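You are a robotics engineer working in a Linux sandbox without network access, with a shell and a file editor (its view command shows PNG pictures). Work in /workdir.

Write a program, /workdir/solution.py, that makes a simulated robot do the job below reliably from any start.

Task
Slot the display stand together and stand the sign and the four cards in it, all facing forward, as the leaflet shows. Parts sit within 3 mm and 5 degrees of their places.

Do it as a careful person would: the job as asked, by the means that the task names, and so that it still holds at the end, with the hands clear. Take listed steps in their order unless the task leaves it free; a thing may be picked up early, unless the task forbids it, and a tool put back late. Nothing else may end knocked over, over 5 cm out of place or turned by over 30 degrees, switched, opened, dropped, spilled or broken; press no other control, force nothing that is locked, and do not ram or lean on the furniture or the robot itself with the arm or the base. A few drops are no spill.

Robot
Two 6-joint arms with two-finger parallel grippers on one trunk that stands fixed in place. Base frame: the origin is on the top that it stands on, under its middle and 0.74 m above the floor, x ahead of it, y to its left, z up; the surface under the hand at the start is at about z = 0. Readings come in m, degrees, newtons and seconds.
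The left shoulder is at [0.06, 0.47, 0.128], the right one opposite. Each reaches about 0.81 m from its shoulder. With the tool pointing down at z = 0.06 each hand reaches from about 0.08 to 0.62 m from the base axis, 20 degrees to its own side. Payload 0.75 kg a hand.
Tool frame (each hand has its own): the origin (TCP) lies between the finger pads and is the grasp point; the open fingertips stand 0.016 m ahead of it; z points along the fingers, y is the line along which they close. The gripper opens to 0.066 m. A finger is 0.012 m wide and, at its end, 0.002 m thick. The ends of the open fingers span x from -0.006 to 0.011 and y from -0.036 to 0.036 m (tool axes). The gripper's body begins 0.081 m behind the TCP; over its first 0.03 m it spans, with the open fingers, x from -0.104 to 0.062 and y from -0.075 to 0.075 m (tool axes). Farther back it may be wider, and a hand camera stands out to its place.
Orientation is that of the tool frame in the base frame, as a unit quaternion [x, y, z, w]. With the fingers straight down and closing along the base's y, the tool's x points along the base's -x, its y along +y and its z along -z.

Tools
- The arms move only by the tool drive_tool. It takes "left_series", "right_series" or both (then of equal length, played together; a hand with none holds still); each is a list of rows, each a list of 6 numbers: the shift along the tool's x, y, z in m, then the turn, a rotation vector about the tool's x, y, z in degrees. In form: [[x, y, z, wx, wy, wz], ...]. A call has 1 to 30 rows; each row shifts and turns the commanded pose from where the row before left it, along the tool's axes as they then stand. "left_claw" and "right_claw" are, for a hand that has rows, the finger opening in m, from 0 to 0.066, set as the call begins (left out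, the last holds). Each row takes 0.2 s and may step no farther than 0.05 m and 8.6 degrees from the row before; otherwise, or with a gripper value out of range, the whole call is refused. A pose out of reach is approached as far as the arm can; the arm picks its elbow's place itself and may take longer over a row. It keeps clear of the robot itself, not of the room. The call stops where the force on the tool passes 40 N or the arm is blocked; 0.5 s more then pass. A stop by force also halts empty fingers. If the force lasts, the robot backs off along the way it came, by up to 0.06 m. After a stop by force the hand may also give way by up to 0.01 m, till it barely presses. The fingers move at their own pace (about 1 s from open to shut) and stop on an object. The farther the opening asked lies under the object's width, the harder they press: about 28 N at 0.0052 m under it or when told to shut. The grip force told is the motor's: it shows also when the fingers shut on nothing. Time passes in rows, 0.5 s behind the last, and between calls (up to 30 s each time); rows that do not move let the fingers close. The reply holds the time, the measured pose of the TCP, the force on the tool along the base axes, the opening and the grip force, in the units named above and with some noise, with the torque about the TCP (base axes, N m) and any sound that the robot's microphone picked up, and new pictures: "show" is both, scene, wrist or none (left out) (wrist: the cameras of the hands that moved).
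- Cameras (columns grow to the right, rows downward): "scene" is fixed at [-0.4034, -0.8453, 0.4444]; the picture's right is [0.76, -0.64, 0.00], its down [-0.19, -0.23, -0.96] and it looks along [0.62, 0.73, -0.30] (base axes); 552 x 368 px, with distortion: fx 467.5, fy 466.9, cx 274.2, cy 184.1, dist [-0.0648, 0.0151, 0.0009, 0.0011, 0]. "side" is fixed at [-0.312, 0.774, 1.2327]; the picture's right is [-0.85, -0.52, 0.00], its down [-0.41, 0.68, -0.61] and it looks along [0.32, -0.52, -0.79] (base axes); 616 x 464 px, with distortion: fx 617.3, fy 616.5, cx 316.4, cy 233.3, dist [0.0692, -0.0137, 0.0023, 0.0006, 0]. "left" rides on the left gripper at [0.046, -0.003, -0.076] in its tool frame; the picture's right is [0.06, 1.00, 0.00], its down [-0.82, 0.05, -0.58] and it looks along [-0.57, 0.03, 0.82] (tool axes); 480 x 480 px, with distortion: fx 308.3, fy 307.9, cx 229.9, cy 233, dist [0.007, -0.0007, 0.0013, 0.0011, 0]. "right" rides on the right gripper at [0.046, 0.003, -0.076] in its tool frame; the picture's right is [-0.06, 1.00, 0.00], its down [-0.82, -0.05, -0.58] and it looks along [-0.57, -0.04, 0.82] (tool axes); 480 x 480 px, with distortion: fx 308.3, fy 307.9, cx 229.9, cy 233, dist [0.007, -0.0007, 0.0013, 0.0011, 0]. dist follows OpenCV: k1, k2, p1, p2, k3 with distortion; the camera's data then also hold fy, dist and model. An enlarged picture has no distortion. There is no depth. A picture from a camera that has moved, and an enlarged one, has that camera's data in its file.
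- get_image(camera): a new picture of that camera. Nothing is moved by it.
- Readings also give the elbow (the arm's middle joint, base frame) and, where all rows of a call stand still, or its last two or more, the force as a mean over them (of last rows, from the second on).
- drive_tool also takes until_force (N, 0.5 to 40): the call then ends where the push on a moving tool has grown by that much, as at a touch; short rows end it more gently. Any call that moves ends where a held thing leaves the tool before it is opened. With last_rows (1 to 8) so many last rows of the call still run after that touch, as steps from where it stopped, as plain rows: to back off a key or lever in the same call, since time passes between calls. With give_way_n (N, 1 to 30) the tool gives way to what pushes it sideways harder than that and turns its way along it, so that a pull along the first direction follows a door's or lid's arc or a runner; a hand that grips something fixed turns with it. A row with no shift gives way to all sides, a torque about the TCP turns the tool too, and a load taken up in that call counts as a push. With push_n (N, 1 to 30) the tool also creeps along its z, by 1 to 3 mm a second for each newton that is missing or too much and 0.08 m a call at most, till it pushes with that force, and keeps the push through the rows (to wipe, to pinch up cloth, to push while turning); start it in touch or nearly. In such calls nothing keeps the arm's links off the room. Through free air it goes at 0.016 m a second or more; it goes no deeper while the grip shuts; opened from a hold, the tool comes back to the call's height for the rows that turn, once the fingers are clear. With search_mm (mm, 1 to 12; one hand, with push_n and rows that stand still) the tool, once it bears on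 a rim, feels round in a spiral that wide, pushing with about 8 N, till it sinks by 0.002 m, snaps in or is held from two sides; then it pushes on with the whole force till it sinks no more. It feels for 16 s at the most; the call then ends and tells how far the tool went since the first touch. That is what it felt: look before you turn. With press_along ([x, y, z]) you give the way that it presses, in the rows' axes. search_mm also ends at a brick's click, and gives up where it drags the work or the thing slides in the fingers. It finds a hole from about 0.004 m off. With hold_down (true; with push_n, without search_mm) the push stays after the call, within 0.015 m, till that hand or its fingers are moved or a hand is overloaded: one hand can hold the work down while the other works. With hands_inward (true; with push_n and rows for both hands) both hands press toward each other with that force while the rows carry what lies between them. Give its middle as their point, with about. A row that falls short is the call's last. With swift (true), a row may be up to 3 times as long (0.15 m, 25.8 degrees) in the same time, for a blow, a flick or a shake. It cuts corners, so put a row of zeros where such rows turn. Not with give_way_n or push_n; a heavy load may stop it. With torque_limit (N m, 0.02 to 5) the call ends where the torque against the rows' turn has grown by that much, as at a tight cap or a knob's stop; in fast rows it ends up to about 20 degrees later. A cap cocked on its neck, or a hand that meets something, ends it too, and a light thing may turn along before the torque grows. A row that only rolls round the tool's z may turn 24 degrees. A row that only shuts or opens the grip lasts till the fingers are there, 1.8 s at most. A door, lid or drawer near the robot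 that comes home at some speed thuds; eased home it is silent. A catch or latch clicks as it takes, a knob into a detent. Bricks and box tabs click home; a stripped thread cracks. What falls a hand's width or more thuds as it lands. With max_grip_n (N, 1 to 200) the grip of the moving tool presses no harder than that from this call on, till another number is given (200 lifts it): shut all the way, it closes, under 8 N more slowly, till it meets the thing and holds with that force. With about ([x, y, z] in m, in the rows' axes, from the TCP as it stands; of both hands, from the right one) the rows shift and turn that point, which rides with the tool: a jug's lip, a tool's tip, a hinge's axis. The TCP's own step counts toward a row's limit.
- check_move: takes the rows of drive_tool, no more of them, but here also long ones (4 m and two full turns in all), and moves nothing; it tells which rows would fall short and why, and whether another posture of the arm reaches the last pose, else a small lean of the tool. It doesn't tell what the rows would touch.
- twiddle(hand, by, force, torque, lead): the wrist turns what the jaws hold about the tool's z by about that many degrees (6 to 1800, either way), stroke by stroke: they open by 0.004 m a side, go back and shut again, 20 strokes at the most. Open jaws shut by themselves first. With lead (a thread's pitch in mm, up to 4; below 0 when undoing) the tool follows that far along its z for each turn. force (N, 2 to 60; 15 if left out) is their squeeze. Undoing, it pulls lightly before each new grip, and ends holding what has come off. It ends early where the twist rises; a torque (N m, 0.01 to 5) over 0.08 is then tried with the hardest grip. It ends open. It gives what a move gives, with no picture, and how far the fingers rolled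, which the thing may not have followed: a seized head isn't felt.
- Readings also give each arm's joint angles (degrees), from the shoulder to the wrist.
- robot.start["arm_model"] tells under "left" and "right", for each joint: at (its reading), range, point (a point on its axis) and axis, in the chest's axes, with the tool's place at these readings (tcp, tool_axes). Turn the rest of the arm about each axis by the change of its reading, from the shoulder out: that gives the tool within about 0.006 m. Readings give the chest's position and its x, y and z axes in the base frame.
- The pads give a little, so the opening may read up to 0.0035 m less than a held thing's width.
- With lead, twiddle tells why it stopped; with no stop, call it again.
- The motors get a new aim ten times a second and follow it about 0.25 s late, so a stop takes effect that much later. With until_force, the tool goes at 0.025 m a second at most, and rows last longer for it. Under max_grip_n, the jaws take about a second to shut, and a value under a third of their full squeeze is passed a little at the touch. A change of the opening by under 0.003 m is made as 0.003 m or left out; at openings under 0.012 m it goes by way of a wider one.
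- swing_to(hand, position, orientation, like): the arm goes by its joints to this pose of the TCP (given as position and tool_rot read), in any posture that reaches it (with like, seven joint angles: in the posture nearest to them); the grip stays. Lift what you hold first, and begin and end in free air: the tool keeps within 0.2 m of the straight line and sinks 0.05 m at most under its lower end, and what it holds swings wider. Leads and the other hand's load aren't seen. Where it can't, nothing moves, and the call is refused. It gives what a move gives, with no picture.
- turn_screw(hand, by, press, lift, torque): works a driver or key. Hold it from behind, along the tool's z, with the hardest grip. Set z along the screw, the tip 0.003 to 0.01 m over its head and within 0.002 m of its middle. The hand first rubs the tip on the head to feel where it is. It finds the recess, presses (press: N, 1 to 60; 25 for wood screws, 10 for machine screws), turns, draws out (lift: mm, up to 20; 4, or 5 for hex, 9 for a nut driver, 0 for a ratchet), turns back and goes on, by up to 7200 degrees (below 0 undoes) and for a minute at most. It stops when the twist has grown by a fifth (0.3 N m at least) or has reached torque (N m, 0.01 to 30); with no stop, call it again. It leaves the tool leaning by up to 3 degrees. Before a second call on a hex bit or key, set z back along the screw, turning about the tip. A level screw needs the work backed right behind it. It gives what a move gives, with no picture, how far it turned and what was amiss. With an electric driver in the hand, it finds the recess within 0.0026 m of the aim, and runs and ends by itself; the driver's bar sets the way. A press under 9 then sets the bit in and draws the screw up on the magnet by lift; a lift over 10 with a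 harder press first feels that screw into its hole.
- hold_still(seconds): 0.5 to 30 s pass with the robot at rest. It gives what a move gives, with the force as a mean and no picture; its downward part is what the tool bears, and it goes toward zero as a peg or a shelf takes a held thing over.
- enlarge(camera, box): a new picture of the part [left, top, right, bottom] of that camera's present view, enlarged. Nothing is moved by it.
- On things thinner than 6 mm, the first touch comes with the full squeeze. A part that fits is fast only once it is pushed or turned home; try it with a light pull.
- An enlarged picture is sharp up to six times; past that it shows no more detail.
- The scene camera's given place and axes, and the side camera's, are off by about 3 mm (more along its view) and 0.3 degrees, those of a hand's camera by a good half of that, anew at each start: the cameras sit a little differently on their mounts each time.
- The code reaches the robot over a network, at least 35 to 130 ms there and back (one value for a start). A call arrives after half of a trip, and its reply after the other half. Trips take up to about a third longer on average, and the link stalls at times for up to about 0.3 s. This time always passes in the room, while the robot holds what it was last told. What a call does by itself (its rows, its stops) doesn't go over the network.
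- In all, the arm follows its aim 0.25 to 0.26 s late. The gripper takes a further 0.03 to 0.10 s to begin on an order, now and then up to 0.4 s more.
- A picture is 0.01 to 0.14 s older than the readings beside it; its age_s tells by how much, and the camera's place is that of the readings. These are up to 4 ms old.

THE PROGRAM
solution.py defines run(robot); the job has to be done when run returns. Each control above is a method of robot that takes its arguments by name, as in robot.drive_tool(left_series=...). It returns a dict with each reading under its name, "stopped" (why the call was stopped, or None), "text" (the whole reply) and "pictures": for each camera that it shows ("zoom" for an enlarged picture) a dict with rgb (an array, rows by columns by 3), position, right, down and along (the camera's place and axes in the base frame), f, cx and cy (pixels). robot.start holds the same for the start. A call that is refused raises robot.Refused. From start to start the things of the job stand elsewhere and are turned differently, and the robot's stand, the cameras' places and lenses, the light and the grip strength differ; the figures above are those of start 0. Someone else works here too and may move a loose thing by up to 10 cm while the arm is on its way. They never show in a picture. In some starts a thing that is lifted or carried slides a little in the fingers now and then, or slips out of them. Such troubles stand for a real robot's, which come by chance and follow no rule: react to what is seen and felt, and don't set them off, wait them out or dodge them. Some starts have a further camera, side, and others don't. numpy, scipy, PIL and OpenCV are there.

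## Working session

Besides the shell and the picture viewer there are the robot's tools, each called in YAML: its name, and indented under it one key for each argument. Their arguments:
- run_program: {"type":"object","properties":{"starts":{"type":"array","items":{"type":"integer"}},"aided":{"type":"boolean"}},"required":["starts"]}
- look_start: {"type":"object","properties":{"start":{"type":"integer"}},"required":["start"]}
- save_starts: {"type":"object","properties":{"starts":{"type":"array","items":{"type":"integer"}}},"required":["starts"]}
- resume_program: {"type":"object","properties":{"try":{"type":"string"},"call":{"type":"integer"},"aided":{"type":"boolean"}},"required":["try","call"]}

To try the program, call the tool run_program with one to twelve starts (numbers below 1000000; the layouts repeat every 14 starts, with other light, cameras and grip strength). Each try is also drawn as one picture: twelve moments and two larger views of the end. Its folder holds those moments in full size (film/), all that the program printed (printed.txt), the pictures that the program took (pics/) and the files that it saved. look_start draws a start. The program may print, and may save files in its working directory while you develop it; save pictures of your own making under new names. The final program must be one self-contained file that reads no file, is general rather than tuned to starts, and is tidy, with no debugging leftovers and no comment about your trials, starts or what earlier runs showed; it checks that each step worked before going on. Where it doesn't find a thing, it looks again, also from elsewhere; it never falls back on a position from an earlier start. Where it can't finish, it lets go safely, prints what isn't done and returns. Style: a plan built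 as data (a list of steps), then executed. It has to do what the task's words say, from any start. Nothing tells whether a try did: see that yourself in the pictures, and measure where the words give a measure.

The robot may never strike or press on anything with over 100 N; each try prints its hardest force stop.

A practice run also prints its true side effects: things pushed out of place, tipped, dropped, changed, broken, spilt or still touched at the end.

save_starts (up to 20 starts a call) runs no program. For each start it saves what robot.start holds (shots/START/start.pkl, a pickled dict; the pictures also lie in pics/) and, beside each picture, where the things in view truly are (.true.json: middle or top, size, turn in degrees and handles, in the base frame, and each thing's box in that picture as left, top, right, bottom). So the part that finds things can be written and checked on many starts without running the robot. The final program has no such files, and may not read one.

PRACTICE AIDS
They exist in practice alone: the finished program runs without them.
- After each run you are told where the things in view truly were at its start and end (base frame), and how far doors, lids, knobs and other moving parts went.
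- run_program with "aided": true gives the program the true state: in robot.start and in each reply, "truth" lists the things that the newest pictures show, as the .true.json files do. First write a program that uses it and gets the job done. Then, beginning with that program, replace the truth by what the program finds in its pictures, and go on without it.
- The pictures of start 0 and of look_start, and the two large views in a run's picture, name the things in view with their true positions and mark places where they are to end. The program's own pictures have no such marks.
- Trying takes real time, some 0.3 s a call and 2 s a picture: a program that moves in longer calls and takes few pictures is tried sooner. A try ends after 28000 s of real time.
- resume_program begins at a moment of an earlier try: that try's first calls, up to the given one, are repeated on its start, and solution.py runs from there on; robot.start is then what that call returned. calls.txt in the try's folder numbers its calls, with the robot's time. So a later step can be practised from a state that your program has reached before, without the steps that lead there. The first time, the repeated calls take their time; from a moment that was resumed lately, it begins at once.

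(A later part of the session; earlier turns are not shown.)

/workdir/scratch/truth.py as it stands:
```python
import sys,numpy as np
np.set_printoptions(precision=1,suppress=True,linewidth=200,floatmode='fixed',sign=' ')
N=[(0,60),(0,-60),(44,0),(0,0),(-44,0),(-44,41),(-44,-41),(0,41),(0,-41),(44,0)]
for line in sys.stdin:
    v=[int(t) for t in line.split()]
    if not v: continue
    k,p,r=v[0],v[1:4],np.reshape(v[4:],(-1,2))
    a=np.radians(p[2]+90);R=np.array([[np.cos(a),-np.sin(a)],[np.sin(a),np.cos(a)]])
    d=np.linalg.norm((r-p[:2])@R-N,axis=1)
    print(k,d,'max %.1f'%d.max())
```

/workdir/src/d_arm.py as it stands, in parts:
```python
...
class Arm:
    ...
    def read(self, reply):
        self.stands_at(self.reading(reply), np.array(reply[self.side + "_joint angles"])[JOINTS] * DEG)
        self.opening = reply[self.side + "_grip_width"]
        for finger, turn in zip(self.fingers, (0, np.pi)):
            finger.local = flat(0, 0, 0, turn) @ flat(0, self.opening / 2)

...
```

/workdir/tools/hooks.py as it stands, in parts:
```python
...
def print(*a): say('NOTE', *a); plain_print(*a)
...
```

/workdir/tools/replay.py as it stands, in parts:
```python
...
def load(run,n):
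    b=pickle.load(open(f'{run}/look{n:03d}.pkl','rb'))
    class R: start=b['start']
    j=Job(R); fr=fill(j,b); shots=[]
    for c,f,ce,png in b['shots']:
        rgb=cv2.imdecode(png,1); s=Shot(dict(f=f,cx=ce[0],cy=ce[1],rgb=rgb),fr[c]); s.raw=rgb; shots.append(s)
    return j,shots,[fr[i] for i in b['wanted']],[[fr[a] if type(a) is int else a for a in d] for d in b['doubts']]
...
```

run_program:
  starts: [148,149,150,151,152,154,155,156,157,158,159,160]

```text
start 148: the program ran to its end; ended at 624 s after 435 calls; force stops 0; side effects: none; picture: runs/039_start148/film.png
truly, at the start (base frame, m): oak plinth middle [0.151, -0.011, 0.01], turned -90.0 degrees; stepped cheek middle [0.196, 0.266, 0.054], turned -91.0 degrees; stepped cheek middle [0.195, 0.196, 0.054], turned -91.0 degrees; slotted ledge middle [-0.017, 0.239, 0.019], turned -90.0 degrees; slotted ledge middle [0.039, 0.234, 0.019], turned -93.0 degrees; slotted ledge middle [0.095, 0.229, 0.019], turned -90.0 degrees; green stall card middle [0.064, -0.301, 0.061], turned -93.0 degrees; pink stall card middle [0.0, -0.191, 0.061], turned -93.0 degrees; purple stall card middle [-0.006, -0.297, 0.061], turned -93.0 degrees; yellow stall card middle [0.07, -0.195, 0.061], turned -93.0 degrees; stall sign middle [0.14, -0.252, 0.069], turned -93.0 degrees; lantern post middle [0.305, -0.517, 0.065], turned -90.0 degrees; lantern post middle [0.25, -0.517, 0.065], turned -90.0 degrees; lantern post middle [0.305, -0.573, 0.065], turned -90.0 degrees; purple lantern panel middle [0.356, -0.545, 0.057], turned -90.0 degrees; lantern post middle [0.25, -0.573, 0.065], turned -90.0 degrees
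truly, at the end (base frame, m): oak plinth middle [0.151, -0.011, 0.01], turned -90.0 degrees; stepped cheek middle [0.15, 0.049, 0.054], turned -90.0 degrees; stepped cheek middle [0.15, -0.071, 0.054], turned -90.0 degrees; slotted ledge middle [0.194, -0.011, 0.098], turned -90.0 degrees; slotted ledge middle [0.15, -0.01, 0.068], turned -90.0 degrees; slotted ledge middle [0.106, -0.01, 0.038], turned -90.0 degrees; green stall card middle [0.107, 0.03, 0.09], turned -90.0 degrees; pink stall card middle [0.107, -0.051, 0.09], turned -90.0 degrees; purple stall card middle [0.15, 0.031, 0.12], turned -89.0 degrees; yellow stall card middle [0.151, -0.051, 0.12], turned -90.0 degrees; stall sign middle [0.192, -0.011, 0.158], turned -90.0 degrees; stall card rack middle [0.068, -0.249, 0.01], turned -93.0 degrees; stand parts board middle [0.115, 0.233, 0.01], turned -91.0 degrees; green t-shirt middle [0.304, -0.292, 0.023], its own corners (two of the hem, then the upper outer ends) [[0.215, -0.312, 0.002], [0.285, -0.371, 0.015], [0.359, -0.38, 0.011], [0.269, -0.191, 0.001]], the middle of its top edge [0.411, -0.325, 0.014], 24% lying open; lantern post middle [0.25, -0.517, 0.065], turned -90.0 degrees; crescent type block middle [0.249, 0.429, 0.02], turned -86.0 degrees
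The stand is together, with the sign and the four cards in it.

start 149: the program ran to its end; ended at 589 s after 412 calls; force stops 0; side effects: none; picture: runs/039_start149/film.png
truly, at the start (base frame, m): oak plinth middle [0.185, -0.006, 0.01], turned -90.0 degrees; stepped cheek middle [0.195, 0.28, 0.054], turned -85.0 degrees; stepped cheek middle [0.201, 0.21, 0.054], turned -85.0 degrees; slotted ledge middle [-0.014, 0.231, 0.019], turned -84.0 degrees; slotted ledge middle [0.042, 0.232, 0.019], turned -87.0 degrees; slotted ledge middle [0.099, 0.232, 0.019], turned -84.0 degrees; green stall card middle [0.062, -0.303, 0.061], turned -94.0 degrees; pink stall card middle [0.0, -0.192, 0.061], turned -94.0 degrees; purple stall card middle [-0.008, -0.298, 0.061], turned -94.0 degrees; yellow stall card middle [0.07, -0.198, 0.061], turned -94.0 degrees; stall sign middle [0.139, -0.256, 0.069], turned -94.0 degrees; lantern post middle [0.305, -0.517, 0.065], turned -90.0 degrees; letter i type block middle [0.377, 0.495, 0.02], turned -98.0 degrees; letter b type block middle [0.377, 0.429, 0.02], turned -96.0 degrees; green lantern panel middle [0.39, -0.545, 0.057], turned -90.0 degrees; purple lantern panel middle [0.356, -0.545, 0.057], turned -90.0 degrees
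truly, at the end (base frame, m): oak plinth middle [0.186, -0.006, 0.01], turned -90.0 degrees; stepped cheek middle [0.185, 0.055, 0.054], turned -90.0 degrees; stepped cheek middle [0.185, -0.065, 0.054], turned -90.0 degrees; slotted ledge middle [0.229, -0.006, 0.098], turned -90.0 degrees; slotted ledge middle [0.185, -0.005, 0.068], turned -90.0 degrees; slotted ledge middle [0.141, -0.005, 0.038], turned -90.0 degrees; green stall card middle [0.141, 0.036, 0.09], turned -90.0 degrees; pink stall card middle [0.141, -0.046, 0.09], turned -90.0 degrees; purple stall card middle [0.185, 0.035, 0.12], turned -90.0 degrees; yellow stall card middle [0.185, -0.046, 0.12], turned -90.0 degrees; stall sign middle [0.229, -0.006, 0.158], turned -90.0 degrees; stall card rack middle [0.067, -0.252, 0.01], turned -94.0 degrees; stand parts board middle [0.118, 0.238, 0.01], turned -85.0 degrees; green t-shirt middle [0.304, -0.292, 0.023], its own corners (two of the hem, then the upper outer ends) [[0.215, -0.312, 0.002], [0.285, -0.371, 0.015], [0.359, -0.38, 0.011], [0.269, -0.191, 0.001]], the middle of its top edge [0.411, -0.325, 0.014], 24% lying open; lantern post middle [0.25, -0.517, 0.065], turned -90.0 degrees; crescent type block middle [0.249, 0.429, 0.02], turned -86.0 degrees
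The stand is together, with the sign and the four cards in it.

start 150: the program ran to its end; ended at 569 s after 406 calls; force stops 0; side effects: none; picture: runs/039_start150/film.png
truly, at the start (base frame, m): oak plinth middle [0.165, -0.002, 0.01], turned -86.0 degrees; stepped cheek middle [0.212, 0.28, 0.054], turned -88.0 degrees; stepped cheek middle [0.215, 0.21, 0.054], turned -88.0 degrees; slotted ledge middle [0.001, 0.242, 0.019], turned -87.0 degrees; slotted ledge middle [0.058, 0.24, 0.019], turned -90.0 degrees; slotted ledge middle [0.114, 0.238, 0.019], turned -87.0 degrees; green stall card middle [0.097, -0.293, 0.061], turned -88.0 degrees; pink stall card middle [0.025, -0.189, 0.061], turned -88.0 degrees; purple stall card middle [0.027, -0.295, 0.061], turned -88.0 degrees; yellow stall card middle [0.095, -0.188, 0.061], turned -88.0 degrees; stall sign middle [0.169, -0.239, 0.069], turned -88.0 degrees; green t-shirt middle [0.304, -0.292, 0.023], its own corners (two of the hem, then the upper outer ends) [[0.215, -0.312, 0.002], [0.285, -0.371, 0.015], [0.359, -0.38, 0.011], [0.269, -0.191, 0.001]], the middle of its top edge [0.411, -0.325, 0.014], 24% lying open; display stand leaflet middle [0.546, -0.118, 0.133], turned -92.0 degrees; lantern post middle [0.305, -0.517, 0.065], turned -90.0 degrees; lantern post middle [0.25, -0.517, 0.065], turned -90.0 degrees; stall card rack middle [0.098, -0.24, 0.01], turned -88.0 degrees
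truly, at the end (base frame, m): oak plinth middle [0.165, -0.002, 0.01], turned -86.0 degrees; stepped cheek middle [0.161, 0.058, 0.054], turned -86.0 degrees; stepped cheek middle [0.17, -0.061, 0.054], turned -86.0 degrees; slotted ledge middle [0.209, 0.001, 0.098], turned -86.0 degrees; slotted ledge middle [0.165, -0.001, 0.068], turned -86.0 degrees; slotted ledge middle [0.121, -0.004, 0.038], turned -86.0 degrees; green stall card middle [0.119, 0.037, 0.09], turned -86.0 degrees; pink stall card middle [0.124, -0.045, 0.09], turned -86.0 degrees; purple stall card middle [0.163, 0.04, 0.12], turned -86.0 degrees; yellow stall card middle [0.169, -0.042, 0.12], turned -86.0 degrees; stall sign middle [0.207, 0.002, 0.158], turned -86.0 degrees; stall card rack middle [0.096, -0.241, 0.01], turned -88.0 degrees; stand parts board middle [0.134, 0.243, 0.01], turned -88.0 degrees; green t-shirt middle [0.304, -0.292, 0.023], its own corners (two of the hem, then the upper outer ends) [[0.215, -0.312, 0.002], [0.285, -0.371, 0.015], [0.359, -0.38, 0.011], [0.269, -0.191, 0.001]], the middle of its top edge [0.411, -0.325, 0.014], 24% lying open; lantern post middle [0.25, -0.517, 0.065], turned -90.0 degrees; crescent type block middle [0.249, 0.429, 0.02], turned -86.0 degrees
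The stand is together, with the sign and the four cards in it.

start 151: the program ran to its end; ended at 654 s after 452 calls; force stops 0; side effects: none; picture: runs/039_start151/film.png
truly, at the start (base frame, m): oak plinth middle [0.186, -0.013, 0.01], turned -87.0 degrees; stepped cheek middle [0.201, 0.275, 0.054], turned -94.0 degrees; stepped cheek middle [0.196, 0.205, 0.054], turned -94.0 degrees; slotted ledge middle [-0.012, 0.26, 0.019], turned -93.0 degrees; slotted ledge middle [0.043, 0.252, 0.019], turned -96.0 degrees; slotted ledge middle [0.099, 0.243, 0.019], turned -93.0 degrees; green stall card middle [0.072, -0.306, 0.061], turned -95.0 degrees; pink stall card middle [0.012, -0.194, 0.061], turned -95.0 degrees; purple stall card middle [0.002, -0.299, 0.061], turned -95.0 degrees; yellow stall card middle [0.082, -0.2, 0.061], turned -95.0 degrees; stall sign middle [0.15, -0.26, 0.069], turned -95.0 degrees; lantern post middle [0.305, -0.517, 0.065], turned -90.0 degrees; lantern post middle [0.25, -0.517, 0.065], turned -90.0 degrees; purple lantern panel middle [0.356, -0.545, 0.057], turned -90.0 degrees; lantern post middle [0.305, -0.573, 0.065], turned -90.0 degrees; green lantern panel middle [0.39, -0.545, 0.057], turned -90.0 degrees
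truly, at the end (base frame, m): oak plinth middle [0.186, -0.012, 0.01], turned -87.0 degrees; stepped cheek middle [0.184, 0.048, 0.054], turned -87.0 degrees; stepped cheek middle [0.19, -0.072, 0.054], turned -87.0 degrees; slotted ledge middle [0.231, -0.009, 0.098], turned -87.0 degrees; slotted ledge middle [0.187, -0.012, 0.068], turned -87.0 degrees; slotted ledge middle [0.143, -0.014, 0.038], turned -87.0 degrees; green stall card middle [0.141, 0.027, 0.09], turned -87.0 degrees; pink stall card middle [0.146, -0.055, 0.09], turned -87.0 degrees; purple stall card middle [0.185, 0.029, 0.12], turned -87.0 degrees; yellow stall card middle [0.19, -0.052, 0.12], turned -87.0 degrees; stall sign middle [0.231, -0.009, 0.158], turned -87.0 degrees; stall card rack middle [0.078, -0.255, 0.01], turned -95.0 degrees; stand parts board middle [0.119, 0.247, 0.01], turned -94.0 degrees; green t-shirt middle [0.304, -0.292, 0.023], its own corners (two of the hem, then the upper outer ends) [[0.215, -0.312, 0.002], [0.285, -0.371, 0.015], [0.359, -0.38, 0.011], [0.269, -0.191, 0.001]], the middle of its top edge [0.411, -0.325, 0.014], 24% lying open; lantern post middle [0.25, -0.517, 0.065], turned -90.0 degrees; crescent type block middle [0.249, 0.429, 0.02], turned -86.0 degrees
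middle ledge, attempt 1: stopped in row 6 (left hand): the held thing left the tool; the commanded pose is now the measured one
The stand is together, with the sign and the four cards in it.

start 152: the program ran to its end; ended at 568 s after 418 calls; force stops 0; side effects: none; picture: runs/039_start152/film.png
truly, at the start (base frame, m): oak plinth middle [0.138, -0.006, 0.01], turned -88.0 degrees; stepped cheek middle [0.205, 0.275, 0.054], turned -88.0 degrees; stepped cheek middle [0.208, 0.206, 0.054], turned -88.0 degrees; slotted ledge middle [-0.006, 0.235, 0.019], turned -87.0 degrees; slotted ledge middle [0.051, 0.234, 0.019], turned -90.0 degrees; slotted ledge middle [0.107, 0.232, 0.019], turned -86.0 degrees; green stall card middle [0.065, -0.299, 0.061], turned -100.0 degrees; pink stall card middle [0.014, -0.183, 0.061], turned -100.0 degrees; purple stall card middle [-0.004, -0.288, 0.061], turned -100.0 degrees; yellow stall card middle [0.083, -0.195, 0.061], turned -100.0 degrees; stall sign middle [0.146, -0.259, 0.069], turned -100.0 degrees; lantern post middle [0.305, -0.517, 0.065], turned -90.0 degrees; lantern post middle [0.25, -0.517, 0.065], turned -90.0 degrees; purple lantern panel middle [0.356, -0.545, 0.057], turned -90.0 degrees; green lantern panel middle [0.39, -0.545, 0.057], turned -90.0 degrees; lantern post middle [0.305, -0.573, 0.065], turned -90.0 degrees
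truly, at the end (base frame, m): oak plinth middle [0.138, -0.004, 0.01], turned -87.0 degrees; stepped cheek middle [0.135, 0.055, 0.054], turned -87.0 degrees; stepped cheek middle [0.14, -0.064, 0.054], turned -87.0 degrees; slotted ledge middle [0.181, -0.002, 0.098], turned -87.0 degrees; slotted ledge middle [0.138, -0.005, 0.068], turned -87.0 degrees; slotted ledge middle [0.094, -0.006, 0.038], turned -87.0 degrees; green stall card middle [0.092, 0.035, 0.09], turned -87.0 degrees; pink stall card middle [0.096, -0.047, 0.09], turned -88.0 degrees; purple stall card middle [0.136, 0.036, 0.12], turned -87.0 degrees; yellow stall card middle [0.14, -0.046, 0.12], turned -88.0 degrees; stall sign middle [0.182, -0.002, 0.158], turned -87.0 degrees; stall card rack middle [0.075, -0.249, 0.01], turned -99.0 degrees; stand parts board middle [0.126, 0.237, 0.01], turned -88.0 degrees; green t-shirt middle [0.304, -0.292, 0.023], its own corners (two of the hem, then the upper outer ends) [[0.215, -0.312, 0.002], [0.285, -0.371, 0.015], [0.359, -0.38, 0.011], [0.269, -0.191, 0.001]], the middle of its top edge [0.411, -0.325, 0.014], 24% lying open; lantern post middle [0.25, -0.517, 0.065], turned -90.0 degrees; crescent type block middle [0.249, 0.429, 0.02], turned -86.0 degrees
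The stand is together, with the sign and the four cards in it.

start 154: the program ran to its end; ended at 506 s after 349 calls; force stops 0; side effects: none; picture: runs/039_start154/film.png
truly, at the start (base frame, m): oak plinth middle [0.183, -0.014, 0.01], turned -104.0 degrees; stepped cheek middle [0.191, 0.271, 0.054], turned -87.0 degrees; stepped cheek middle [0.195, 0.201, 0.054], turned -87.0 degrees; slotted ledge middle [-0.019, 0.23, 0.019], turned -86.0 degrees; slotted ledge middle [0.037, 0.228, 0.019], turned -89.0 degrees; slotted ledge middle [0.093, 0.227, 0.019], turned -86.0 degrees; green stall card middle [0.077, -0.311, 0.061], turned -96.0 degrees; pink stall card middle [0.019, -0.198, 0.061], turned -96.0 degrees; purple stall card middle [0.008, -0.304, 0.061], turned -96.0 degrees; yellow stall card middle [0.089, -0.206, 0.061], turned -96.0 degrees; stall sign middle [0.156, -0.267, 0.069], turned -96.0 degrees; lantern post middle [0.305, -0.517, 0.065], turned -90.0 degrees; letter i type block middle [0.377, 0.495, 0.02], turned -98.0 degrees; letter b type block middle [0.377, 0.429, 0.02], turned -96.0 degrees; purple lantern panel middle [0.356, -0.545, 0.057], turned -90.0 degrees; green lantern panel middle [0.39, -0.545, 0.057], turned -90.0 degrees
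truly, at the end (base frame, m): oak plinth middle [0.183, -0.014, 0.01], turned -104.0 degrees; stepped cheek middle [0.198, 0.044, 0.054], turned -104.0 degrees; stepped cheek middle [0.168, -0.072, 0.054], turned -104.0 degrees; slotted ledge middle [0.226, -0.025, 0.098], turned -104.0 degrees; slotted ledge middle [0.183, -0.014, 0.068], turned -104.0 degrees; slotted ledge middle [0.141, -0.004, 0.038], turned -104.0 degrees; green stall card middle [0.151, 0.036, 0.09], turned -104.0 degrees; pink stall card middle [0.13, -0.043, 0.09], turned -104.0 degrees; purple stall card middle [0.194, 0.026, 0.12], turned -104.0 degrees; yellow stall card middle [0.174, -0.054, 0.12], turned -104.0 degrees; stall sign middle [0.227, -0.026, 0.158], turned -104.0 degrees; stall card rack middle [0.082, -0.26, 0.01], turned -96.0 degrees; stand parts board middle [0.113, 0.232, 0.01], turned -87.0 degrees; green t-shirt middle [0.304, -0.292, 0.023], its own corners (two of the hem, then the upper outer ends) [[0.215, -0.312, 0.002], [0.285, -0.371, 0.015], [0.359, -0.38, 0.011], [0.269, -0.191, 0.001]], the middle of its top edge [0.411, -0.325, 0.014], 24% lying open; lantern post middle [0.25, -0.517, 0.065], turned -90.0 degrees; lantern post middle [0.305, -0.517, 0.065], turned -90.0 degrees
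The stand is together, with the sign and the four cards in it.

start 155: the program ran to its end; ended at 527 s after 376 calls; force stops 0; side effects: none; picture: runs/039_start155/film.png
truly, at the start (base frame, m): oak plinth middle [0.156, -0.006, 0.01], turned -93.0 degrees; stepped cheek middle [0.212, 0.275, 0.054], turned -88.0 degrees; stepped cheek middle [0.215, 0.205, 0.054], turned -88.0 degrees; slotted ledge middle [0.001, 0.236, 0.019], turned -87.0 degrees; slotted ledge middle [0.057, 0.234, 0.019], turned -90.0 degrees; slotted ledge middle [0.113, 0.232, 0.019], turned -86.0 degrees; green stall card middle [0.072, -0.296, 0.061], turned -97.0 degrees; pink stall card middle [0.015, -0.183, 0.061], turned -97.0 degrees; purple stall card middle [0.002, -0.288, 0.061], turned -97.0 degrees; yellow stall card middle [0.084, -0.191, 0.061], turned -97.0 degrees; stall sign middle [0.151, -0.252, 0.069], turned -97.0 degrees; lantern post middle [0.305, -0.517, 0.065], turned -90.0 degrees; lantern post middle [0.25, -0.517, 0.065], turned -90.0 degrees; purple lantern panel middle [0.356, -0.545, 0.057], turned -90.0 degrees; letter i type block middle [0.377, 0.495, 0.02], turned -98.0 degrees; letter b type block middle [0.377, 0.429, 0.02], turned -96.0 degrees
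truly, at the end (base frame, m): oak plinth middle [0.156, -0.005, 0.01], turned -93.0 degrees; stepped cheek middle [0.158, 0.055, 0.054], turned -93.0 degrees; stepped cheek middle [0.153, -0.065, 0.054], turned -93.0 degrees; slotted ledge middle [0.199, -0.007, 0.098], turned -93.0 degrees; slotted ledge middle [0.156, -0.005, 0.068], turned -92.0 degrees; slotted ledge middle [0.112, -0.003, 0.038], turned -92.0 degrees; green stall card middle [0.114, 0.038, 0.09], turned -92.0 degrees; pink stall card middle [0.111, -0.043, 0.09], turned -93.0 degrees; purple stall card middle [0.157, 0.036, 0.12], turned -92.0 degrees; yellow stall card middle [0.154, -0.046, 0.12], turned -92.0 degrees; stall sign middle [0.199, -0.007, 0.158], turned -93.0 degrees; stall card rack middle [0.08, -0.244, 0.01], turned -97.0 degrees; stand parts board middle [0.133, 0.237, 0.01], turned -88.0 degrees; green t-shirt middle [0.304, -0.292, 0.023], its own corners (two of the hem, then the upper outer ends) [[0.215, -0.312, 0.002], [0.285, -0.371, 0.015], [0.359, -0.38, 0.011], [0.269, -0.191, 0.001]], the middle of its top edge [0.411, -0.325, 0.014], 24% lying open; lantern post middle [0.25, -0.517, 0.065], turned -90.0 degrees; crescent type block middle [0.249, 0.429, 0.02], turned -86.0 degrees
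The stand is together, with the sign and the four cards in it.

start 156: the program ran to its end; ended at 778 s after 524 calls; force stops 0; side effects: none; picture: runs/039_start156/film.png
truly, at the start (base frame, m): oak plinth middle [0.14, 0.015, 0.01], turned -96.0 degrees; stepped cheek middle [0.211, 0.293, 0.054], turned -86.0 degrees; stepped cheek middle [0.216, 0.223, 0.054], turned -86.0 degrees; slotted ledge middle [0.002, 0.248, 0.019], turned -85.0 degrees; slotted ledge middle [0.058, 0.247, 0.019], turned -88.0 degrees; slotted ledge middle [0.114, 0.247, 0.019], turned -85.0 degrees; green stall card middle [0.07, -0.305, 0.061], turned -92.0 degrees; pink stall card middle [0.004, -0.197, 0.061], turned -92.0 degrees; purple stall card middle [0.0, -0.303, 0.061], turned -92.0 degrees; yellow stall card middle [0.074, -0.199, 0.061], turned -92.0 degrees; stall sign middle [0.146, -0.255, 0.069], turned -92.0 degrees; lantern post middle [0.305, -0.517, 0.065], turned -90.0 degrees; letter i type block middle [0.377, 0.495, 0.02], turned -98.0 degrees; letter b type block middle [0.377, 0.429, 0.02], turned -96.0 degrees; brass wedge middle [0.441, 0.495, 0.018], turned -95.0 degrees; lantern post middle [0.25, -0.517, 0.065], turned -90.0 degrees
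truly, at the end (base frame, m): oak plinth middle [0.14, 0.016, 0.01], turned -96.0 degrees; stepped cheek middle [0.146, 0.076, 0.054], turned -96.0 degrees; stepped cheek middle [0.134, -0.044, 0.054], turned -96.0 degrees; slotted ledge middle [0.184, 0.012, 0.098], turned -96.0 degrees; slotted ledge middle [0.14, 0.016, 0.068], turned -96.0 degrees; slotted ledge middle [0.096, 0.021, 0.038], turned -96.0 degrees; green stall card middle [0.1, 0.062, 0.09], turned -96.0 degrees; pink stall card middle [0.092, -0.02, 0.09], turned -96.0 degrees; purple stall card middle [0.144, 0.057, 0.12], turned -96.0 degrees; yellow stall card middle [0.136, -0.024, 0.12], turned -96.0 degrees; stall sign middle [0.185, 0.011, 0.158], turned -96.0 degrees; stall card rack middle [0.073, -0.254, 0.01], turned -92.0 degrees; stand parts board middle [0.134, 0.253, 0.01], turned -86.0 degrees; green t-shirt middle [0.304, -0.292, 0.023], its own corners (two of the hem, then the upper outer ends) [[0.215, -0.312, 0.002], [0.285, -0.371, 0.015], [0.359, -0.38, 0.011], [0.269, -0.191, 0.001]], the middle of its top edge [0.411, -0.325, 0.014], 24% lying open; crescent type block middle [0.249, 0.429, 0.02], turned -86.0 degrees; lantern post middle [0.25, -0.517, 0.065], turned -90.0 degrees
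front ledge, attempt 1: the front ledge or the stand is not where it should be
The stand is together, with the sign and the four cards in it.

start 157: the program ran to its end; ended at 758 s after 538 calls; force stops 0; side effects: none; picture: runs/039_start157/film.png
truly, at the start (base frame, m): oak plinth middle [0.179, 0.002, 0.01], turned -87.0 degrees; stepped cheek middle [0.191, 0.281, 0.054], turned -86.0 degrees; stepped cheek middle [0.195, 0.211, 0.054], turned -86.0 degrees; slotted ledge middle [-0.019, 0.236, 0.019], turned -85.0 degrees; slotted ledge middle [0.038, 0.236, 0.019], turned -88.0 degrees; slotted ledge middle [0.094, 0.235, 0.019], turned -85.0 degrees; green stall card middle [0.072, -0.312, 0.061], turned -93.0 degrees; pink stall card middle [0.007, -0.202, 0.061], turned -93.0 degrees; purple stall card middle [0.002, -0.308, 0.061], turned -93.0 degrees; yellow stall card middle [0.077, -0.206, 0.061], turned -93.0 degrees; stall sign middle [0.148, -0.262, 0.069], turned -93.0 degrees; letter i type block middle [0.377, 0.495, 0.02], turned -98.0 degrees; letter b type block middle [0.377, 0.429, 0.02], turned -96.0 degrees; brass wedge middle [0.441, 0.495, 0.018], turned -95.0 degrees; letter m type block middle [0.313, 0.495, 0.02], turned -87.0 degrees; type board middle [0.345, 0.462, 0.004], turned -90.0 degrees
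truly, at the end (base frame, m): oak plinth middle [0.179, 0.003, 0.01], turned -87.0 degrees; stepped cheek middle [0.176, 0.063, 0.054], turned -87.0 degrees; stepped cheek middle [0.183, -0.057, 0.054], turned -87.0 degrees; slotted ledge middle [0.223, 0.006, 0.098], turned -87.0 degrees; slotted ledge middle [0.18, 0.002, 0.068], turned -87.0 degrees; slotted ledge middle [0.135, 0.0, 0.038], turned -87.0 degrees; green stall card middle [0.134, 0.041, 0.09], turned -87.0 degrees; pink stall card middle [0.137, -0.041, 0.09], turned -87.0 degrees; purple stall card middle [0.178, 0.044, 0.12], turned -87.0 degrees; yellow stall card middle [0.182, -0.038, 0.12], turned -87.0 degrees; stall sign middle [0.224, 0.006, 0.158], turned -87.0 degrees; stall card rack middle [0.076, -0.26, 0.01], turned -93.0 degrees; stand parts board middle [0.113, 0.241, 0.01], turned -86.0 degrees; green t-shirt middle [0.304, -0.292, 0.023], its own corners (two of the hem, then the upper outer ends) [[0.215, -0.312, 0.002], [0.285, -0.371, 0.015], [0.359, -0.38, 0.011], [0.269, -0.191, 0.001]], the middle of its top edge [0.411, -0.325, 0.014], 24% lying open; lantern post middle [0.25, -0.517, 0.065], turned -90.0 degrees; crescent type block middle [0.249, 0.429, 0.02], turned -86.0 degrees
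The stand is together, with the sign and the four cards in it.

start 158: the program ran to its end; ended at 687 s after 484 calls; force stops 0; side effects: none; picture: runs/039_start158/film.png
truly, at the start (base frame, m): oak plinth middle [0.164, -0.014, 0.01], turned -82.0 degrees; stepped cheek middle [0.191, 0.269, 0.054], turned -89.0 degrees; stepped cheek middle [0.192, 0.199, 0.054], turned -89.0 degrees; slotted ledge middle [-0.021, 0.235, 0.019], turned -88.0 degrees; slotted ledge middle [0.035, 0.232, 0.019], turned -91.0 degrees; slotted ledge middle [0.091, 0.229, 0.019], turned -88.0 degrees; green stall card middle [0.061, -0.304, 0.061], turned -94.0 degrees; pink stall card middle [-0.001, -0.193, 0.061], turned -94.0 degrees; purple stall card middle [-0.009, -0.299, 0.061], turned -94.0 degrees; yellow stall card middle [0.069, -0.198, 0.061], turned -94.0 degrees; stall sign middle [0.138, -0.257, 0.069], turned -94.0 degrees; letter i type block middle [0.377, 0.495, 0.02], turned -98.0 degrees; letter b type block middle [0.377, 0.429, 0.02], turned -96.0 degrees; brass wedge middle [0.441, 0.495, 0.018], turned -95.0 degrees; letter m type block middle [0.313, 0.495, 0.02], turned -87.0 degrees; letter a type block middle [0.313, 0.429, 0.02], turned -93.0 degrees
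truly, at the end (base frame, m): oak plinth middle [0.165, -0.017, 0.01], turned -83.0 degrees; stepped cheek middle [0.158, 0.042, 0.054], turned -83.0 degrees; stepped cheek middle [0.173, -0.077, 0.054], turned -83.0 degrees; slotted ledge middle [0.209, -0.011, 0.098], turned -83.0 degrees; slotted ledge middle [0.166, -0.017, 0.068], turned -83.0 degrees; slotted ledge middle [0.122, -0.023, 0.038], turned -83.0 degrees; green stall card middle [0.117, 0.018, 0.09], turned -83.0 degrees; pink stall card middle [0.127, -0.064, 0.09], turned -83.0 degrees; purple stall card middle [0.161, 0.024, 0.12], turned -83.0 degrees; yellow stall card middle [0.171, -0.058, 0.12], turned -83.0 degrees; stall sign middle [0.21, -0.011, 0.158], turned -83.0 degrees; stall card rack middle [0.067, -0.252, 0.01], turned -95.0 degrees; stand parts board middle [0.111, 0.233, 0.01], turned -89.0 degrees; green t-shirt middle [0.304, -0.292, 0.023], its own corners (two of the hem, then the upper outer ends) [[0.215, -0.312, 0.002], [0.285, -0.371, 0.015], [0.359, -0.38, 0.011], [0.269, -0.191, 0.001]], the middle of its top edge [0.411, -0.325, 0.014], 24% lying open; lantern post middle [0.25, -0.517, 0.065], turned -90.0 degrees; lantern post middle [0.305, -0.517, 0.065], turned -90.0 degrees
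The stand is together, with the sign and the four cards in it.

start 159: the program ran to its end; ended at 517 s after 358 calls; force stops 0; side effects: none; picture: runs/039_start159/film.png
truly, at the start (base frame, m): oak plinth middle [0.174, -0.01, 0.01], turned -87.0 degrees; stepped cheek middle [0.212, 0.268, 0.054], turned -97.0 degrees; stepped cheek middle [0.204, 0.198, 0.054], turned -97.0 degrees; slotted ledge middle [-0.002, 0.262, 0.019], turned -96.0 degrees; slotted ledge middle [0.053, 0.251, 0.019], turned -99.0 degrees; slotted ledge middle [0.108, 0.241, 0.019], turned -95.0 degrees; green stall card middle [0.061, -0.31, 0.061], turned -93.0 degrees; pink stall card middle [-0.003, -0.2, 0.061], turned -93.0 degrees; purple stall card middle [-0.009, -0.306, 0.061], turned -93.0 degrees; yellow stall card middle [0.067, -0.204, 0.061], turned -93.0 degrees; stall sign middle [0.138, -0.261, 0.069], turned -93.0 degrees; lantern post middle [0.305, -0.517, 0.065], turned -90.0 degrees; lantern post middle [0.25, -0.517, 0.065], turned -90.0 degrees; letter i type block middle [0.377, 0.495, 0.02], turned -98.0 degrees; letter b type block middle [0.377, 0.429, 0.02], turned -96.0 degrees; brass wedge middle [0.441, 0.495, 0.018], turned -95.0 degrees
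truly, at the end (base frame, m): oak plinth middle [0.174, -0.01, 0.01], turned -87.0 degrees; stepped cheek middle [0.171, 0.049, 0.054], turned -87.0 degrees; stepped cheek middle [0.177, -0.07, 0.054], turned -87.0 degrees; slotted ledge middle [0.219, -0.008, 0.098], turned -87.0 degrees; slotted ledge middle [0.175, -0.011, 0.068], turned -87.0 degrees; slotted ledge middle [0.131, -0.013, 0.038], turned -87.0 degrees; green stall card middle [0.128, 0.029, 0.09], turned -88.0 degrees; pink stall card middle [0.133, -0.054, 0.09], turned -87.0 degrees; purple stall card middle [0.173, 0.03, 0.12], turned -87.0 degrees; yellow stall card middle [0.177, -0.051, 0.12], turned -87.0 degrees; stall sign middle [0.219, -0.008, 0.158], turned -87.0 degrees; stall card rack middle [0.066, -0.257, 0.01], turned -93.0 degrees; stand parts board middle [0.129, 0.242, 0.01], turned -97.0 degrees; green t-shirt middle [0.304, -0.292, 0.023], its own corners (two of the hem, then the upper outer ends) [[0.215, -0.312, 0.002], [0.285, -0.371, 0.015], [0.359, -0.38, 0.011], [0.269, -0.191, 0.001]], the middle of its top edge [0.411, -0.325, 0.014], 24% lying open; lantern post middle [0.25, -0.517, 0.065], turned -90.0 degrees; lantern post middle [0.305, -0.517, 0.065], turned -90.0 degrees
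The stand is together, with the sign and the four cards in it.

start 160: the program ran to its end; ended at 627 s after 422 calls; force stops 0; side effects: none; picture: runs/039_start160/film.png
truly, at the start (base frame, m): oak plinth middle [0.181, -0.008, 0.01], turned -95.0 degrees; stepped cheek middle [0.202, 0.289, 0.054], turned -83.0 degrees; stepped cheek middle [0.21, 0.219, 0.054], turned -83.0 degrees; slotted ledge middle [-0.005, 0.231, 0.019], turned -82.0 degrees; slotted ledge middle [0.051, 0.234, 0.019], turned -85.0 degrees; slotted ledge middle [0.107, 0.237, 0.019], turned -81.0 degrees; green stall card middle [0.08, -0.312, 0.061], turned -88.0 degrees; pink stall card middle [0.007, -0.208, 0.061], turned -88.0 degrees; purple stall card middle [0.011, -0.314, 0.061], turned -88.0 degrees; yellow stall card middle [0.077, -0.206, 0.061], turned -88.0 degrees; stall sign middle [0.152, -0.256, 0.069], turned -88.0 degrees; letter i type block middle [0.377, 0.495, 0.02], turned -98.0 degrees; letter b type block middle [0.377, 0.429, 0.02], turned -96.0 degrees; brass wedge middle [0.441, 0.495, 0.018], turned -95.0 degrees; letter m type block middle [0.313, 0.495, 0.02], turned -87.0 degrees; letter a type block middle [0.313, 0.429, 0.02], turned -93.0 degrees
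truly, at the end (base frame, m): oak plinth middle [0.181, -0.008, 0.01], turned -95.0 degrees; stepped cheek middle [0.187, 0.052, 0.054], turned -96.0 degrees; stepped cheek middle [0.175, -0.068, 0.054], turned -96.0 degrees; slotted ledge middle [0.225, -0.012, 0.098], turned -96.0 degrees; slotted ledge middle [0.181, -0.008, 0.068], turned -96.0 degrees; slotted ledge middle [0.138, -0.003, 0.038], turned -95.0 degrees; green stall card middle [0.141, 0.037, 0.09], turned -96.0 degrees; pink stall card middle [0.134, -0.044, 0.09], turned -95.0 degrees; purple stall card middle [0.185, 0.033, 0.12], turned -95.0 degrees; yellow stall card middle [0.177, -0.048, 0.12], turned -95.0 degrees; stall sign middle [0.225, -0.012, 0.158], turned -96.0 degrees; stall card rack middle [0.08, -0.26, 0.01], turned -88.0 degrees; stand parts board middle [0.126, 0.244, 0.01], turned -83.0 degrees; green t-shirt middle [0.304, -0.292, 0.023], its own corners (two of the hem, then the upper outer ends) [[0.215, -0.312, 0.002], [0.285, -0.371, 0.015], [0.359, -0.38, 0.011], [0.269, -0.191, 0.001]], the middle of its top edge [0.411, -0.325, 0.014], 24% lying open; lantern post middle [0.25, -0.517, 0.065], turned -90.0 degrees; crescent type block middle [0.249, 0.429, 0.02], turned -86.0 degrees
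front ledge, attempt 1: the front ledge is not where it was
The stand is together, with the sign and the four cards in it.
```

```bash
cd /workdir && python3 scratch/truth.py <<'EOF'
148 151 -11 -90 150 49 150 -71 194 -11 150 -10 106 -10 107 30 107 -51 150 31 151 -51 192 -11
149 186 -6 -90 185 55 185 -65 229 -6 185 -5 141 -5 141 36 141 -46 185 35 185 -46 229 -6
150 165 -2 -86 161 58 170 -61 209 1 165 -1 121 -4 119 37 124 -45 163 40 169 -42 207 2
151 186 -12 -87 184 48 190 -72 231 -9 187 -12 143 -14 141 27 146 -55 185 29 190 -52 231 -9
152 138 -4 -87 135 55 140 -64 181 -2 138 -5 94 -6 92 35 96 -47 136 36 140 -46 182 -2
154 183 -14 -104 198 44 168 -72 226 -25 183 -14 141 -4 151 36 130 -43 194 26 174 -54 227 -26
155 156 -5 -93 158 55 153 -65 199 -7 156 -5 112 -3 114 38 111 -43 157 36 154 -46 199 -7
156 140 16 -96 146 76 134 -44 184 12 140 16 96 21 100 62 92 -20 144 57 136 -24 185 11
157 179 3 -87 176 63 183 -57 223 6 180 2 135 0 134 41 137 -41 178 44 182 -38 224 6
158 165 -17 -83 158 42 173 -77 209 -11 166 -17 122 -23 117 18 127 -64 161 24 171 -58 210 -11
159 174 -10 -87 171 49 177 -70 219 -8 175 -11 131 -13 128 29 133 -54 173 30 177 -51 219 -8
160 181 -8 -95 187 52 175 -68 225 -12 181 -8 138 -3 141 37 134 -44 185 33 177 -48 225 -12
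EOF
```

```text
148 [ 1.0  1.0  1.0  1.4  1.4  0.0  1.0  1.4  1.0  3.0] max 3.0
149 [ 1.4  1.4  1.0  1.4  1.4  1.4  1.4  1.0  1.4  1.0] max 1.4
150 [ 0.2  1.2  0.1  1.0  1.1  1.4  1.0  1.4  1.5  2.1] max 2.1
151 [ 1.1  0.9  1.3  1.0  1.0  1.1  1.8  1.1  2.1  1.3] max 2.1
152 [ 0.9  1.1  1.0  1.0  0.3  0.4  0.3  1.0  1.1  0.3] max 1.1
154 [ 0.5  0.5  0.5  0.0  0.9  0.9  0.4  1.1  0.9  1.9] max 1.9
155 [ 1.1  0.2  1.0  0.0  0.3  0.3  1.3  1.1  0.2  1.0] max 1.3
156 [ 0.4  0.4  0.6  0.0  0.5  0.8  0.2  0.4  0.8  1.3] max 1.3
157 [ 0.2  0.9  0.7  1.4  0.7  1.3  0.8  1.1  0.9  1.3] max 1.4
158 [ 0.6  0.8  0.7  1.0  0.9  0.7  1.2  1.0  1.0  1.5] max 1.5
159 [ 0.9  0.2  1.1  1.4  1.2  0.4  1.1  1.5  0.9  1.1] max 1.5
160 [ 0.8  0.8  0.2  0.0  1.4  0.4  1.1  0.5  0.9  0.2] max 1.4
```

View /workdir/runs/039_start148/film.png

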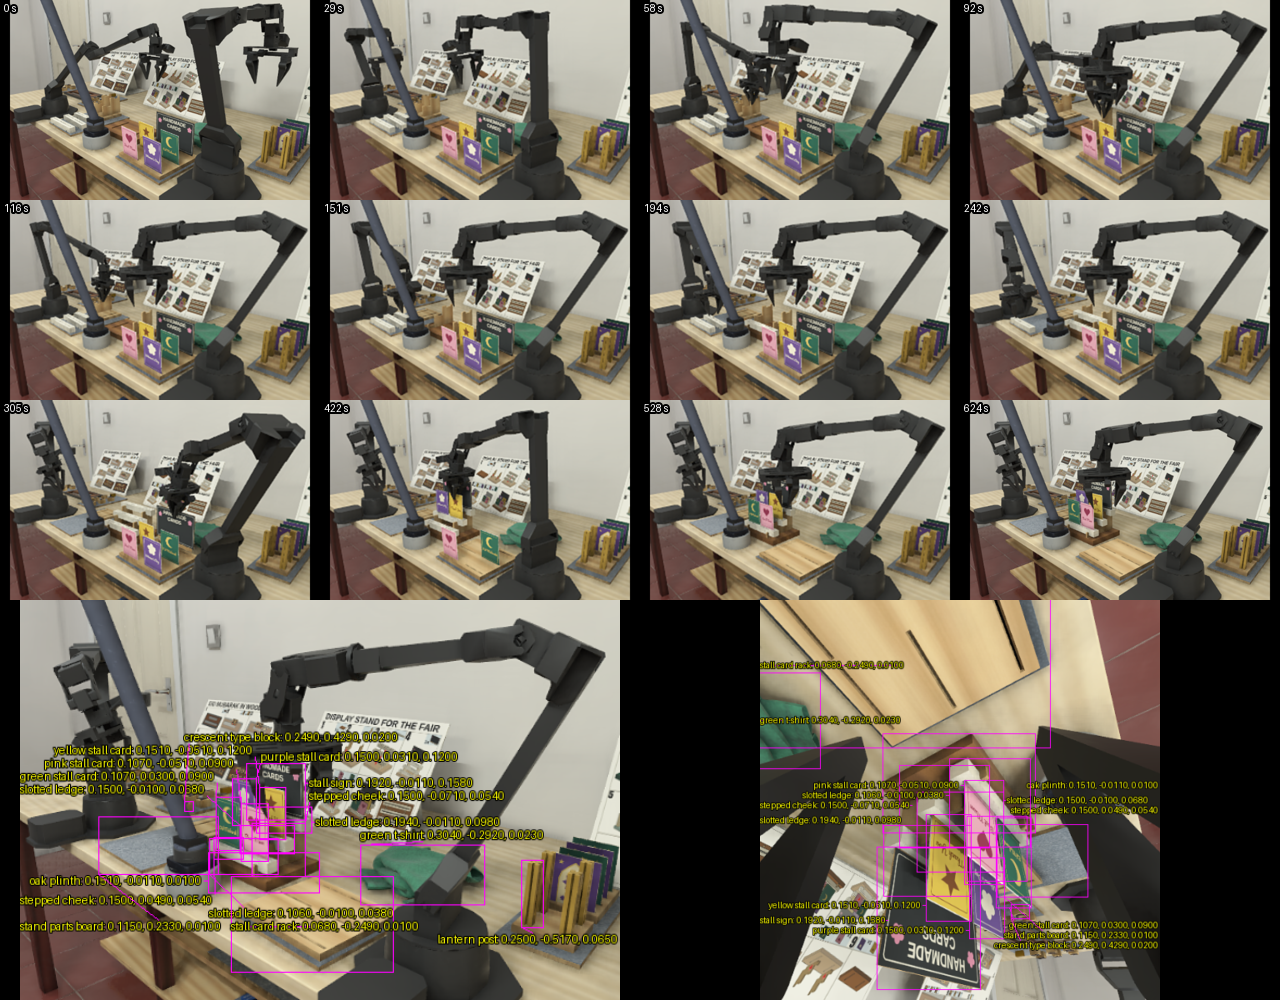

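```bash
cd /workdir && cat > scratch/marg.py <<'EOF'
import sys,glob,pickle,numpy as np
np.set_printoptions(precision=2,suppress=True,linewidth=200,floatmode='fixed',sign=' ')
NOM={'top ledge':(44,0),'middle ledge':(0,0),'front ledge':(-44,0),'sign':(44,0),'purple card':(0,41),'yellow card':(0,-41),'green card':(-44,41)}
H={'sign':.061,'ledge':.011,'card':.0525}
R={k:[] for k in NOM}; names=[]
for d in sorted(sum((glob.glob(f'/workdir/runs/{r}_start*') for r in sys.argv[1:]),[])):
    L=sorted(glob.glob(d+'/look*.pkl'))
    if not L or 'together' not in open(d+'/log.txt').read()[-200:]: continue
    b=pickle.load(open(L[-1],'rb')); fr=b['frames']
    def pose(i): return fr[i][2] if fr[i][1] is None else pose(fr[i][1])@fr[i][2]
    P=np.linalg.inv(pose(b['chosen']['plinth'])); names.append(d.split('/')[-1])
    for n,(x,y) in NOM.items():
        T=P@pose(b['chosen'][n]); m=(T@[0,0,H[n.split()[-1]],1])[:2]*1000-(x,y)
        R[n].append([*m,np.hypot(*m),np.degrees(T[0,2])])
print(len(names))
for k,v in R.items():
    v=np.array(v); print(k.ljust(13),'mean',v.mean(0),'sd',v.std(0),'top norms',np.sort(v[:,2])[-6:])
v=np.array(R['sign']); t=np.array(R['top ledge'])
for i in np.argsort(-v[:,2])[:12]: print(names[i],v[i],t[i,:2])
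EOF
python3 scratch/marg.py 029 030 031 032 037 038
```

```text
0/workdir/scratch/marg.py:17: RuntimeWarning: Mean of empty slice.
  v=np.array(v); print(k.ljust(13),'mean',v.mean(0),'sd',v.std(0),'top norms',np.sort(v[:,2])[-6:])
numpy/_core/_methods.py:144: RuntimeWarning: invalid value encountered in scalar divide
  ret = ret.dtype.type(ret / rcount)
numpy/_core/_methods.py:222: RuntimeWarning: Degrees of freedom <= 0 for slice
  ret = _var(a, axis=axis, dtype=dtype, out=out, ddof=ddof,
numpy/_core/_methods.py:180: RuntimeWarning: invalid value encountered in divide
  arrmean = um.true_divide(arrmean, div, out=arrmean,
numpy/_core/_methods.py:214: RuntimeWarning: invalid value encountered in scalar divide
  ret = ret.dtype.type(ret / rcount)
Traceback (most recent call last):
  File "/workdir/scratch/marg.py", line 17, in <module>
    v=np.array(v); print(k.ljust(13),'mean',v.mean(0),'sd',v.std(0),'top norms',np.sort(v[:,2])[-6:])
                                                                                        ~^^^^^
IndexError: too many indices for array: array is 1-dimensional, but 2 were indexed
```

```bash
cd /workdir && tail -3 runs/038_start139/log.txt | cut -c1-200; ls runs/038_start139 | tail -5; sed -i "s/'together' not in open(d+'\/log.txt').read()\[-200:\]/'NOTE The stand is together' not in open(d+'\/log.txt').read()/" scratch/marg.py; python3 scratch/marg.py 029 030 031 032 037 038 2>&1 | tail -22
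```

```text
[417] NOTE The stand is together, with the sign and the four cards in it.
[417] left errors [ 0.81  0.40 -0.64 -1.55  0.00  1.21] mount [ 0.82  1.11  1.54  0.09  0.03  0.12] bias [-0.05  0.20 -0.06 -0.03 -0.05  0.02 -0.09  0.25  0.28  0.12  0.02 -0.00]
[417] right errors [ 0.73  0.58  0.47 -3.36  0.97 -2.50] mount [ 0.92  2.33  1.92 -0.02 -0.23 -0.15] bias [-0.01 -0.03  0.01  0.35  0.19  0.21 -0.03 -0.29  0.05  0.18  0.45  0.09]
snap0381.pkl
snap0401.pkl
snap0409.pkl
snap0417.pkl
solution.py
69
top ledge     mean [-0.02 -0.15  0.38 -0.26] sd [ 0.31  0.25  0.19  0.09] top norms [ 0.70  0.71  0.71  0.72  0.73  0.79]
middle ledge  mean [ 0.11 -0.10  0.38 -0.25] sd [ 0.33  0.24  0.21  0.07] top norms [ 0.65  0.65  0.71  0.75  0.87  0.99]
front ledge   mean [ 0.18 -0.03  0.44  0.13] sd [ 0.35  0.27  0.19  0.15] top norms [ 0.69  0.76  0.76  0.82  0.90  0.93]
sign          mean [-0.33 -0.34  1.12 -0.10] sd [ 0.98  0.58  0.51  0.74] top norms [ 1.96  2.05  2.06  2.11  2.15  2.36]
purple card   mean [ 0.26 -0.30  0.72  0.03] sd [ 0.45  0.62  0.47  0.29] top norms [ 1.44  1.45  1.51  1.76  1.79  2.74]
yellow card   mean [ 0.21  0.19  0.74  0.10] sd [ 0.51  0.53  0.24  0.23] top norms [ 1.09  1.14  1.15  1.15  1.17  1.18]
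green card    mean [ 0.17  0.15  0.67 -0.06] sd [ 0.48  0.55  0.37  0.24] top norms [ 1.16  1.18  1.23  1.49  1.72  1.75]
031_start99 [-2.07 -1.12  2.36 -1.23] [-0.48 -0.55]
029_start69 [-2.10  0.46  2.15 -1.13] [-0.36 -0.13]
029_start72 [-1.40 -1.58  2.11 -0.10] [ 0.38 -0.60]
031_start93 [-1.88 -0.84  2.06 -1.22] [-0.43 -0.34]
037_start130 [-2.04 -0.10  2.05 -1.24] [-0.45 -0.10]
032_start105 [-1.91 -0.43  1.96 -0.94] [-0.65 -0.32]
032_start106 [-1.22 -1.39  1.85 -0.98] [ 0.15 -0.46]
029_start79 [-1.66 -0.75  1.82 -0.72] [-0.06 -0.27]
037_start131 [-1.57 -0.82  1.78 -1.07] [-0.25 -0.41]
030_start91 [-1.74 -0.14  1.75 -0.93] [-0.42 -0.45]
038_start153 [-1.39 -1.04  1.73 -0.85] [-0.26 -0.36]
029_start74 [-1.65 -0.25  1.67 -1.25] [ 0.05 -0.11]
```

```bash
cd /workdir && cat >> scratch/marg.py <<'EOF'
v=np.array(R['purple card']); t=np.array(R['middle ledge'])
for i in np.argsort(-v[:,2])[:4]: print('purple',names[i],v[i],t[i,:2])
EOF
python3 scratch/marg.py 029 030 031 032 037 038 2>&1 | tail -4; grep -h "finish" -A0 runs/039_start156/printed.txt | head -2; grep -c . runs/039_start156/calls.txt; ls runs/039_start156 | head; sed -n 1,3p runs/039_start156/calls.txt | cut -c1-200
```

```text
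purple 029_start74 [ 1.53 -2.27  2.74 -0.13] [ 0.49 -0.19]
purple 029_start76 [ 0.69 -1.65  1.79 -0.27] [ 0.01 -0.29]
purple 032_start112 [ 0.70 -1.62  1.76 -0.03] [ 0.58 -0.81]
purple 038_start143 [ 1.29 -0.79  1.51  0.84] [ 0.43 -0.05]
524
calls.txt
film
film.png
pics
printed.txt
solution.py
1 5.7 s drive_tool
2 5.9 s enlarge
3 12.1 s drive_tool
```

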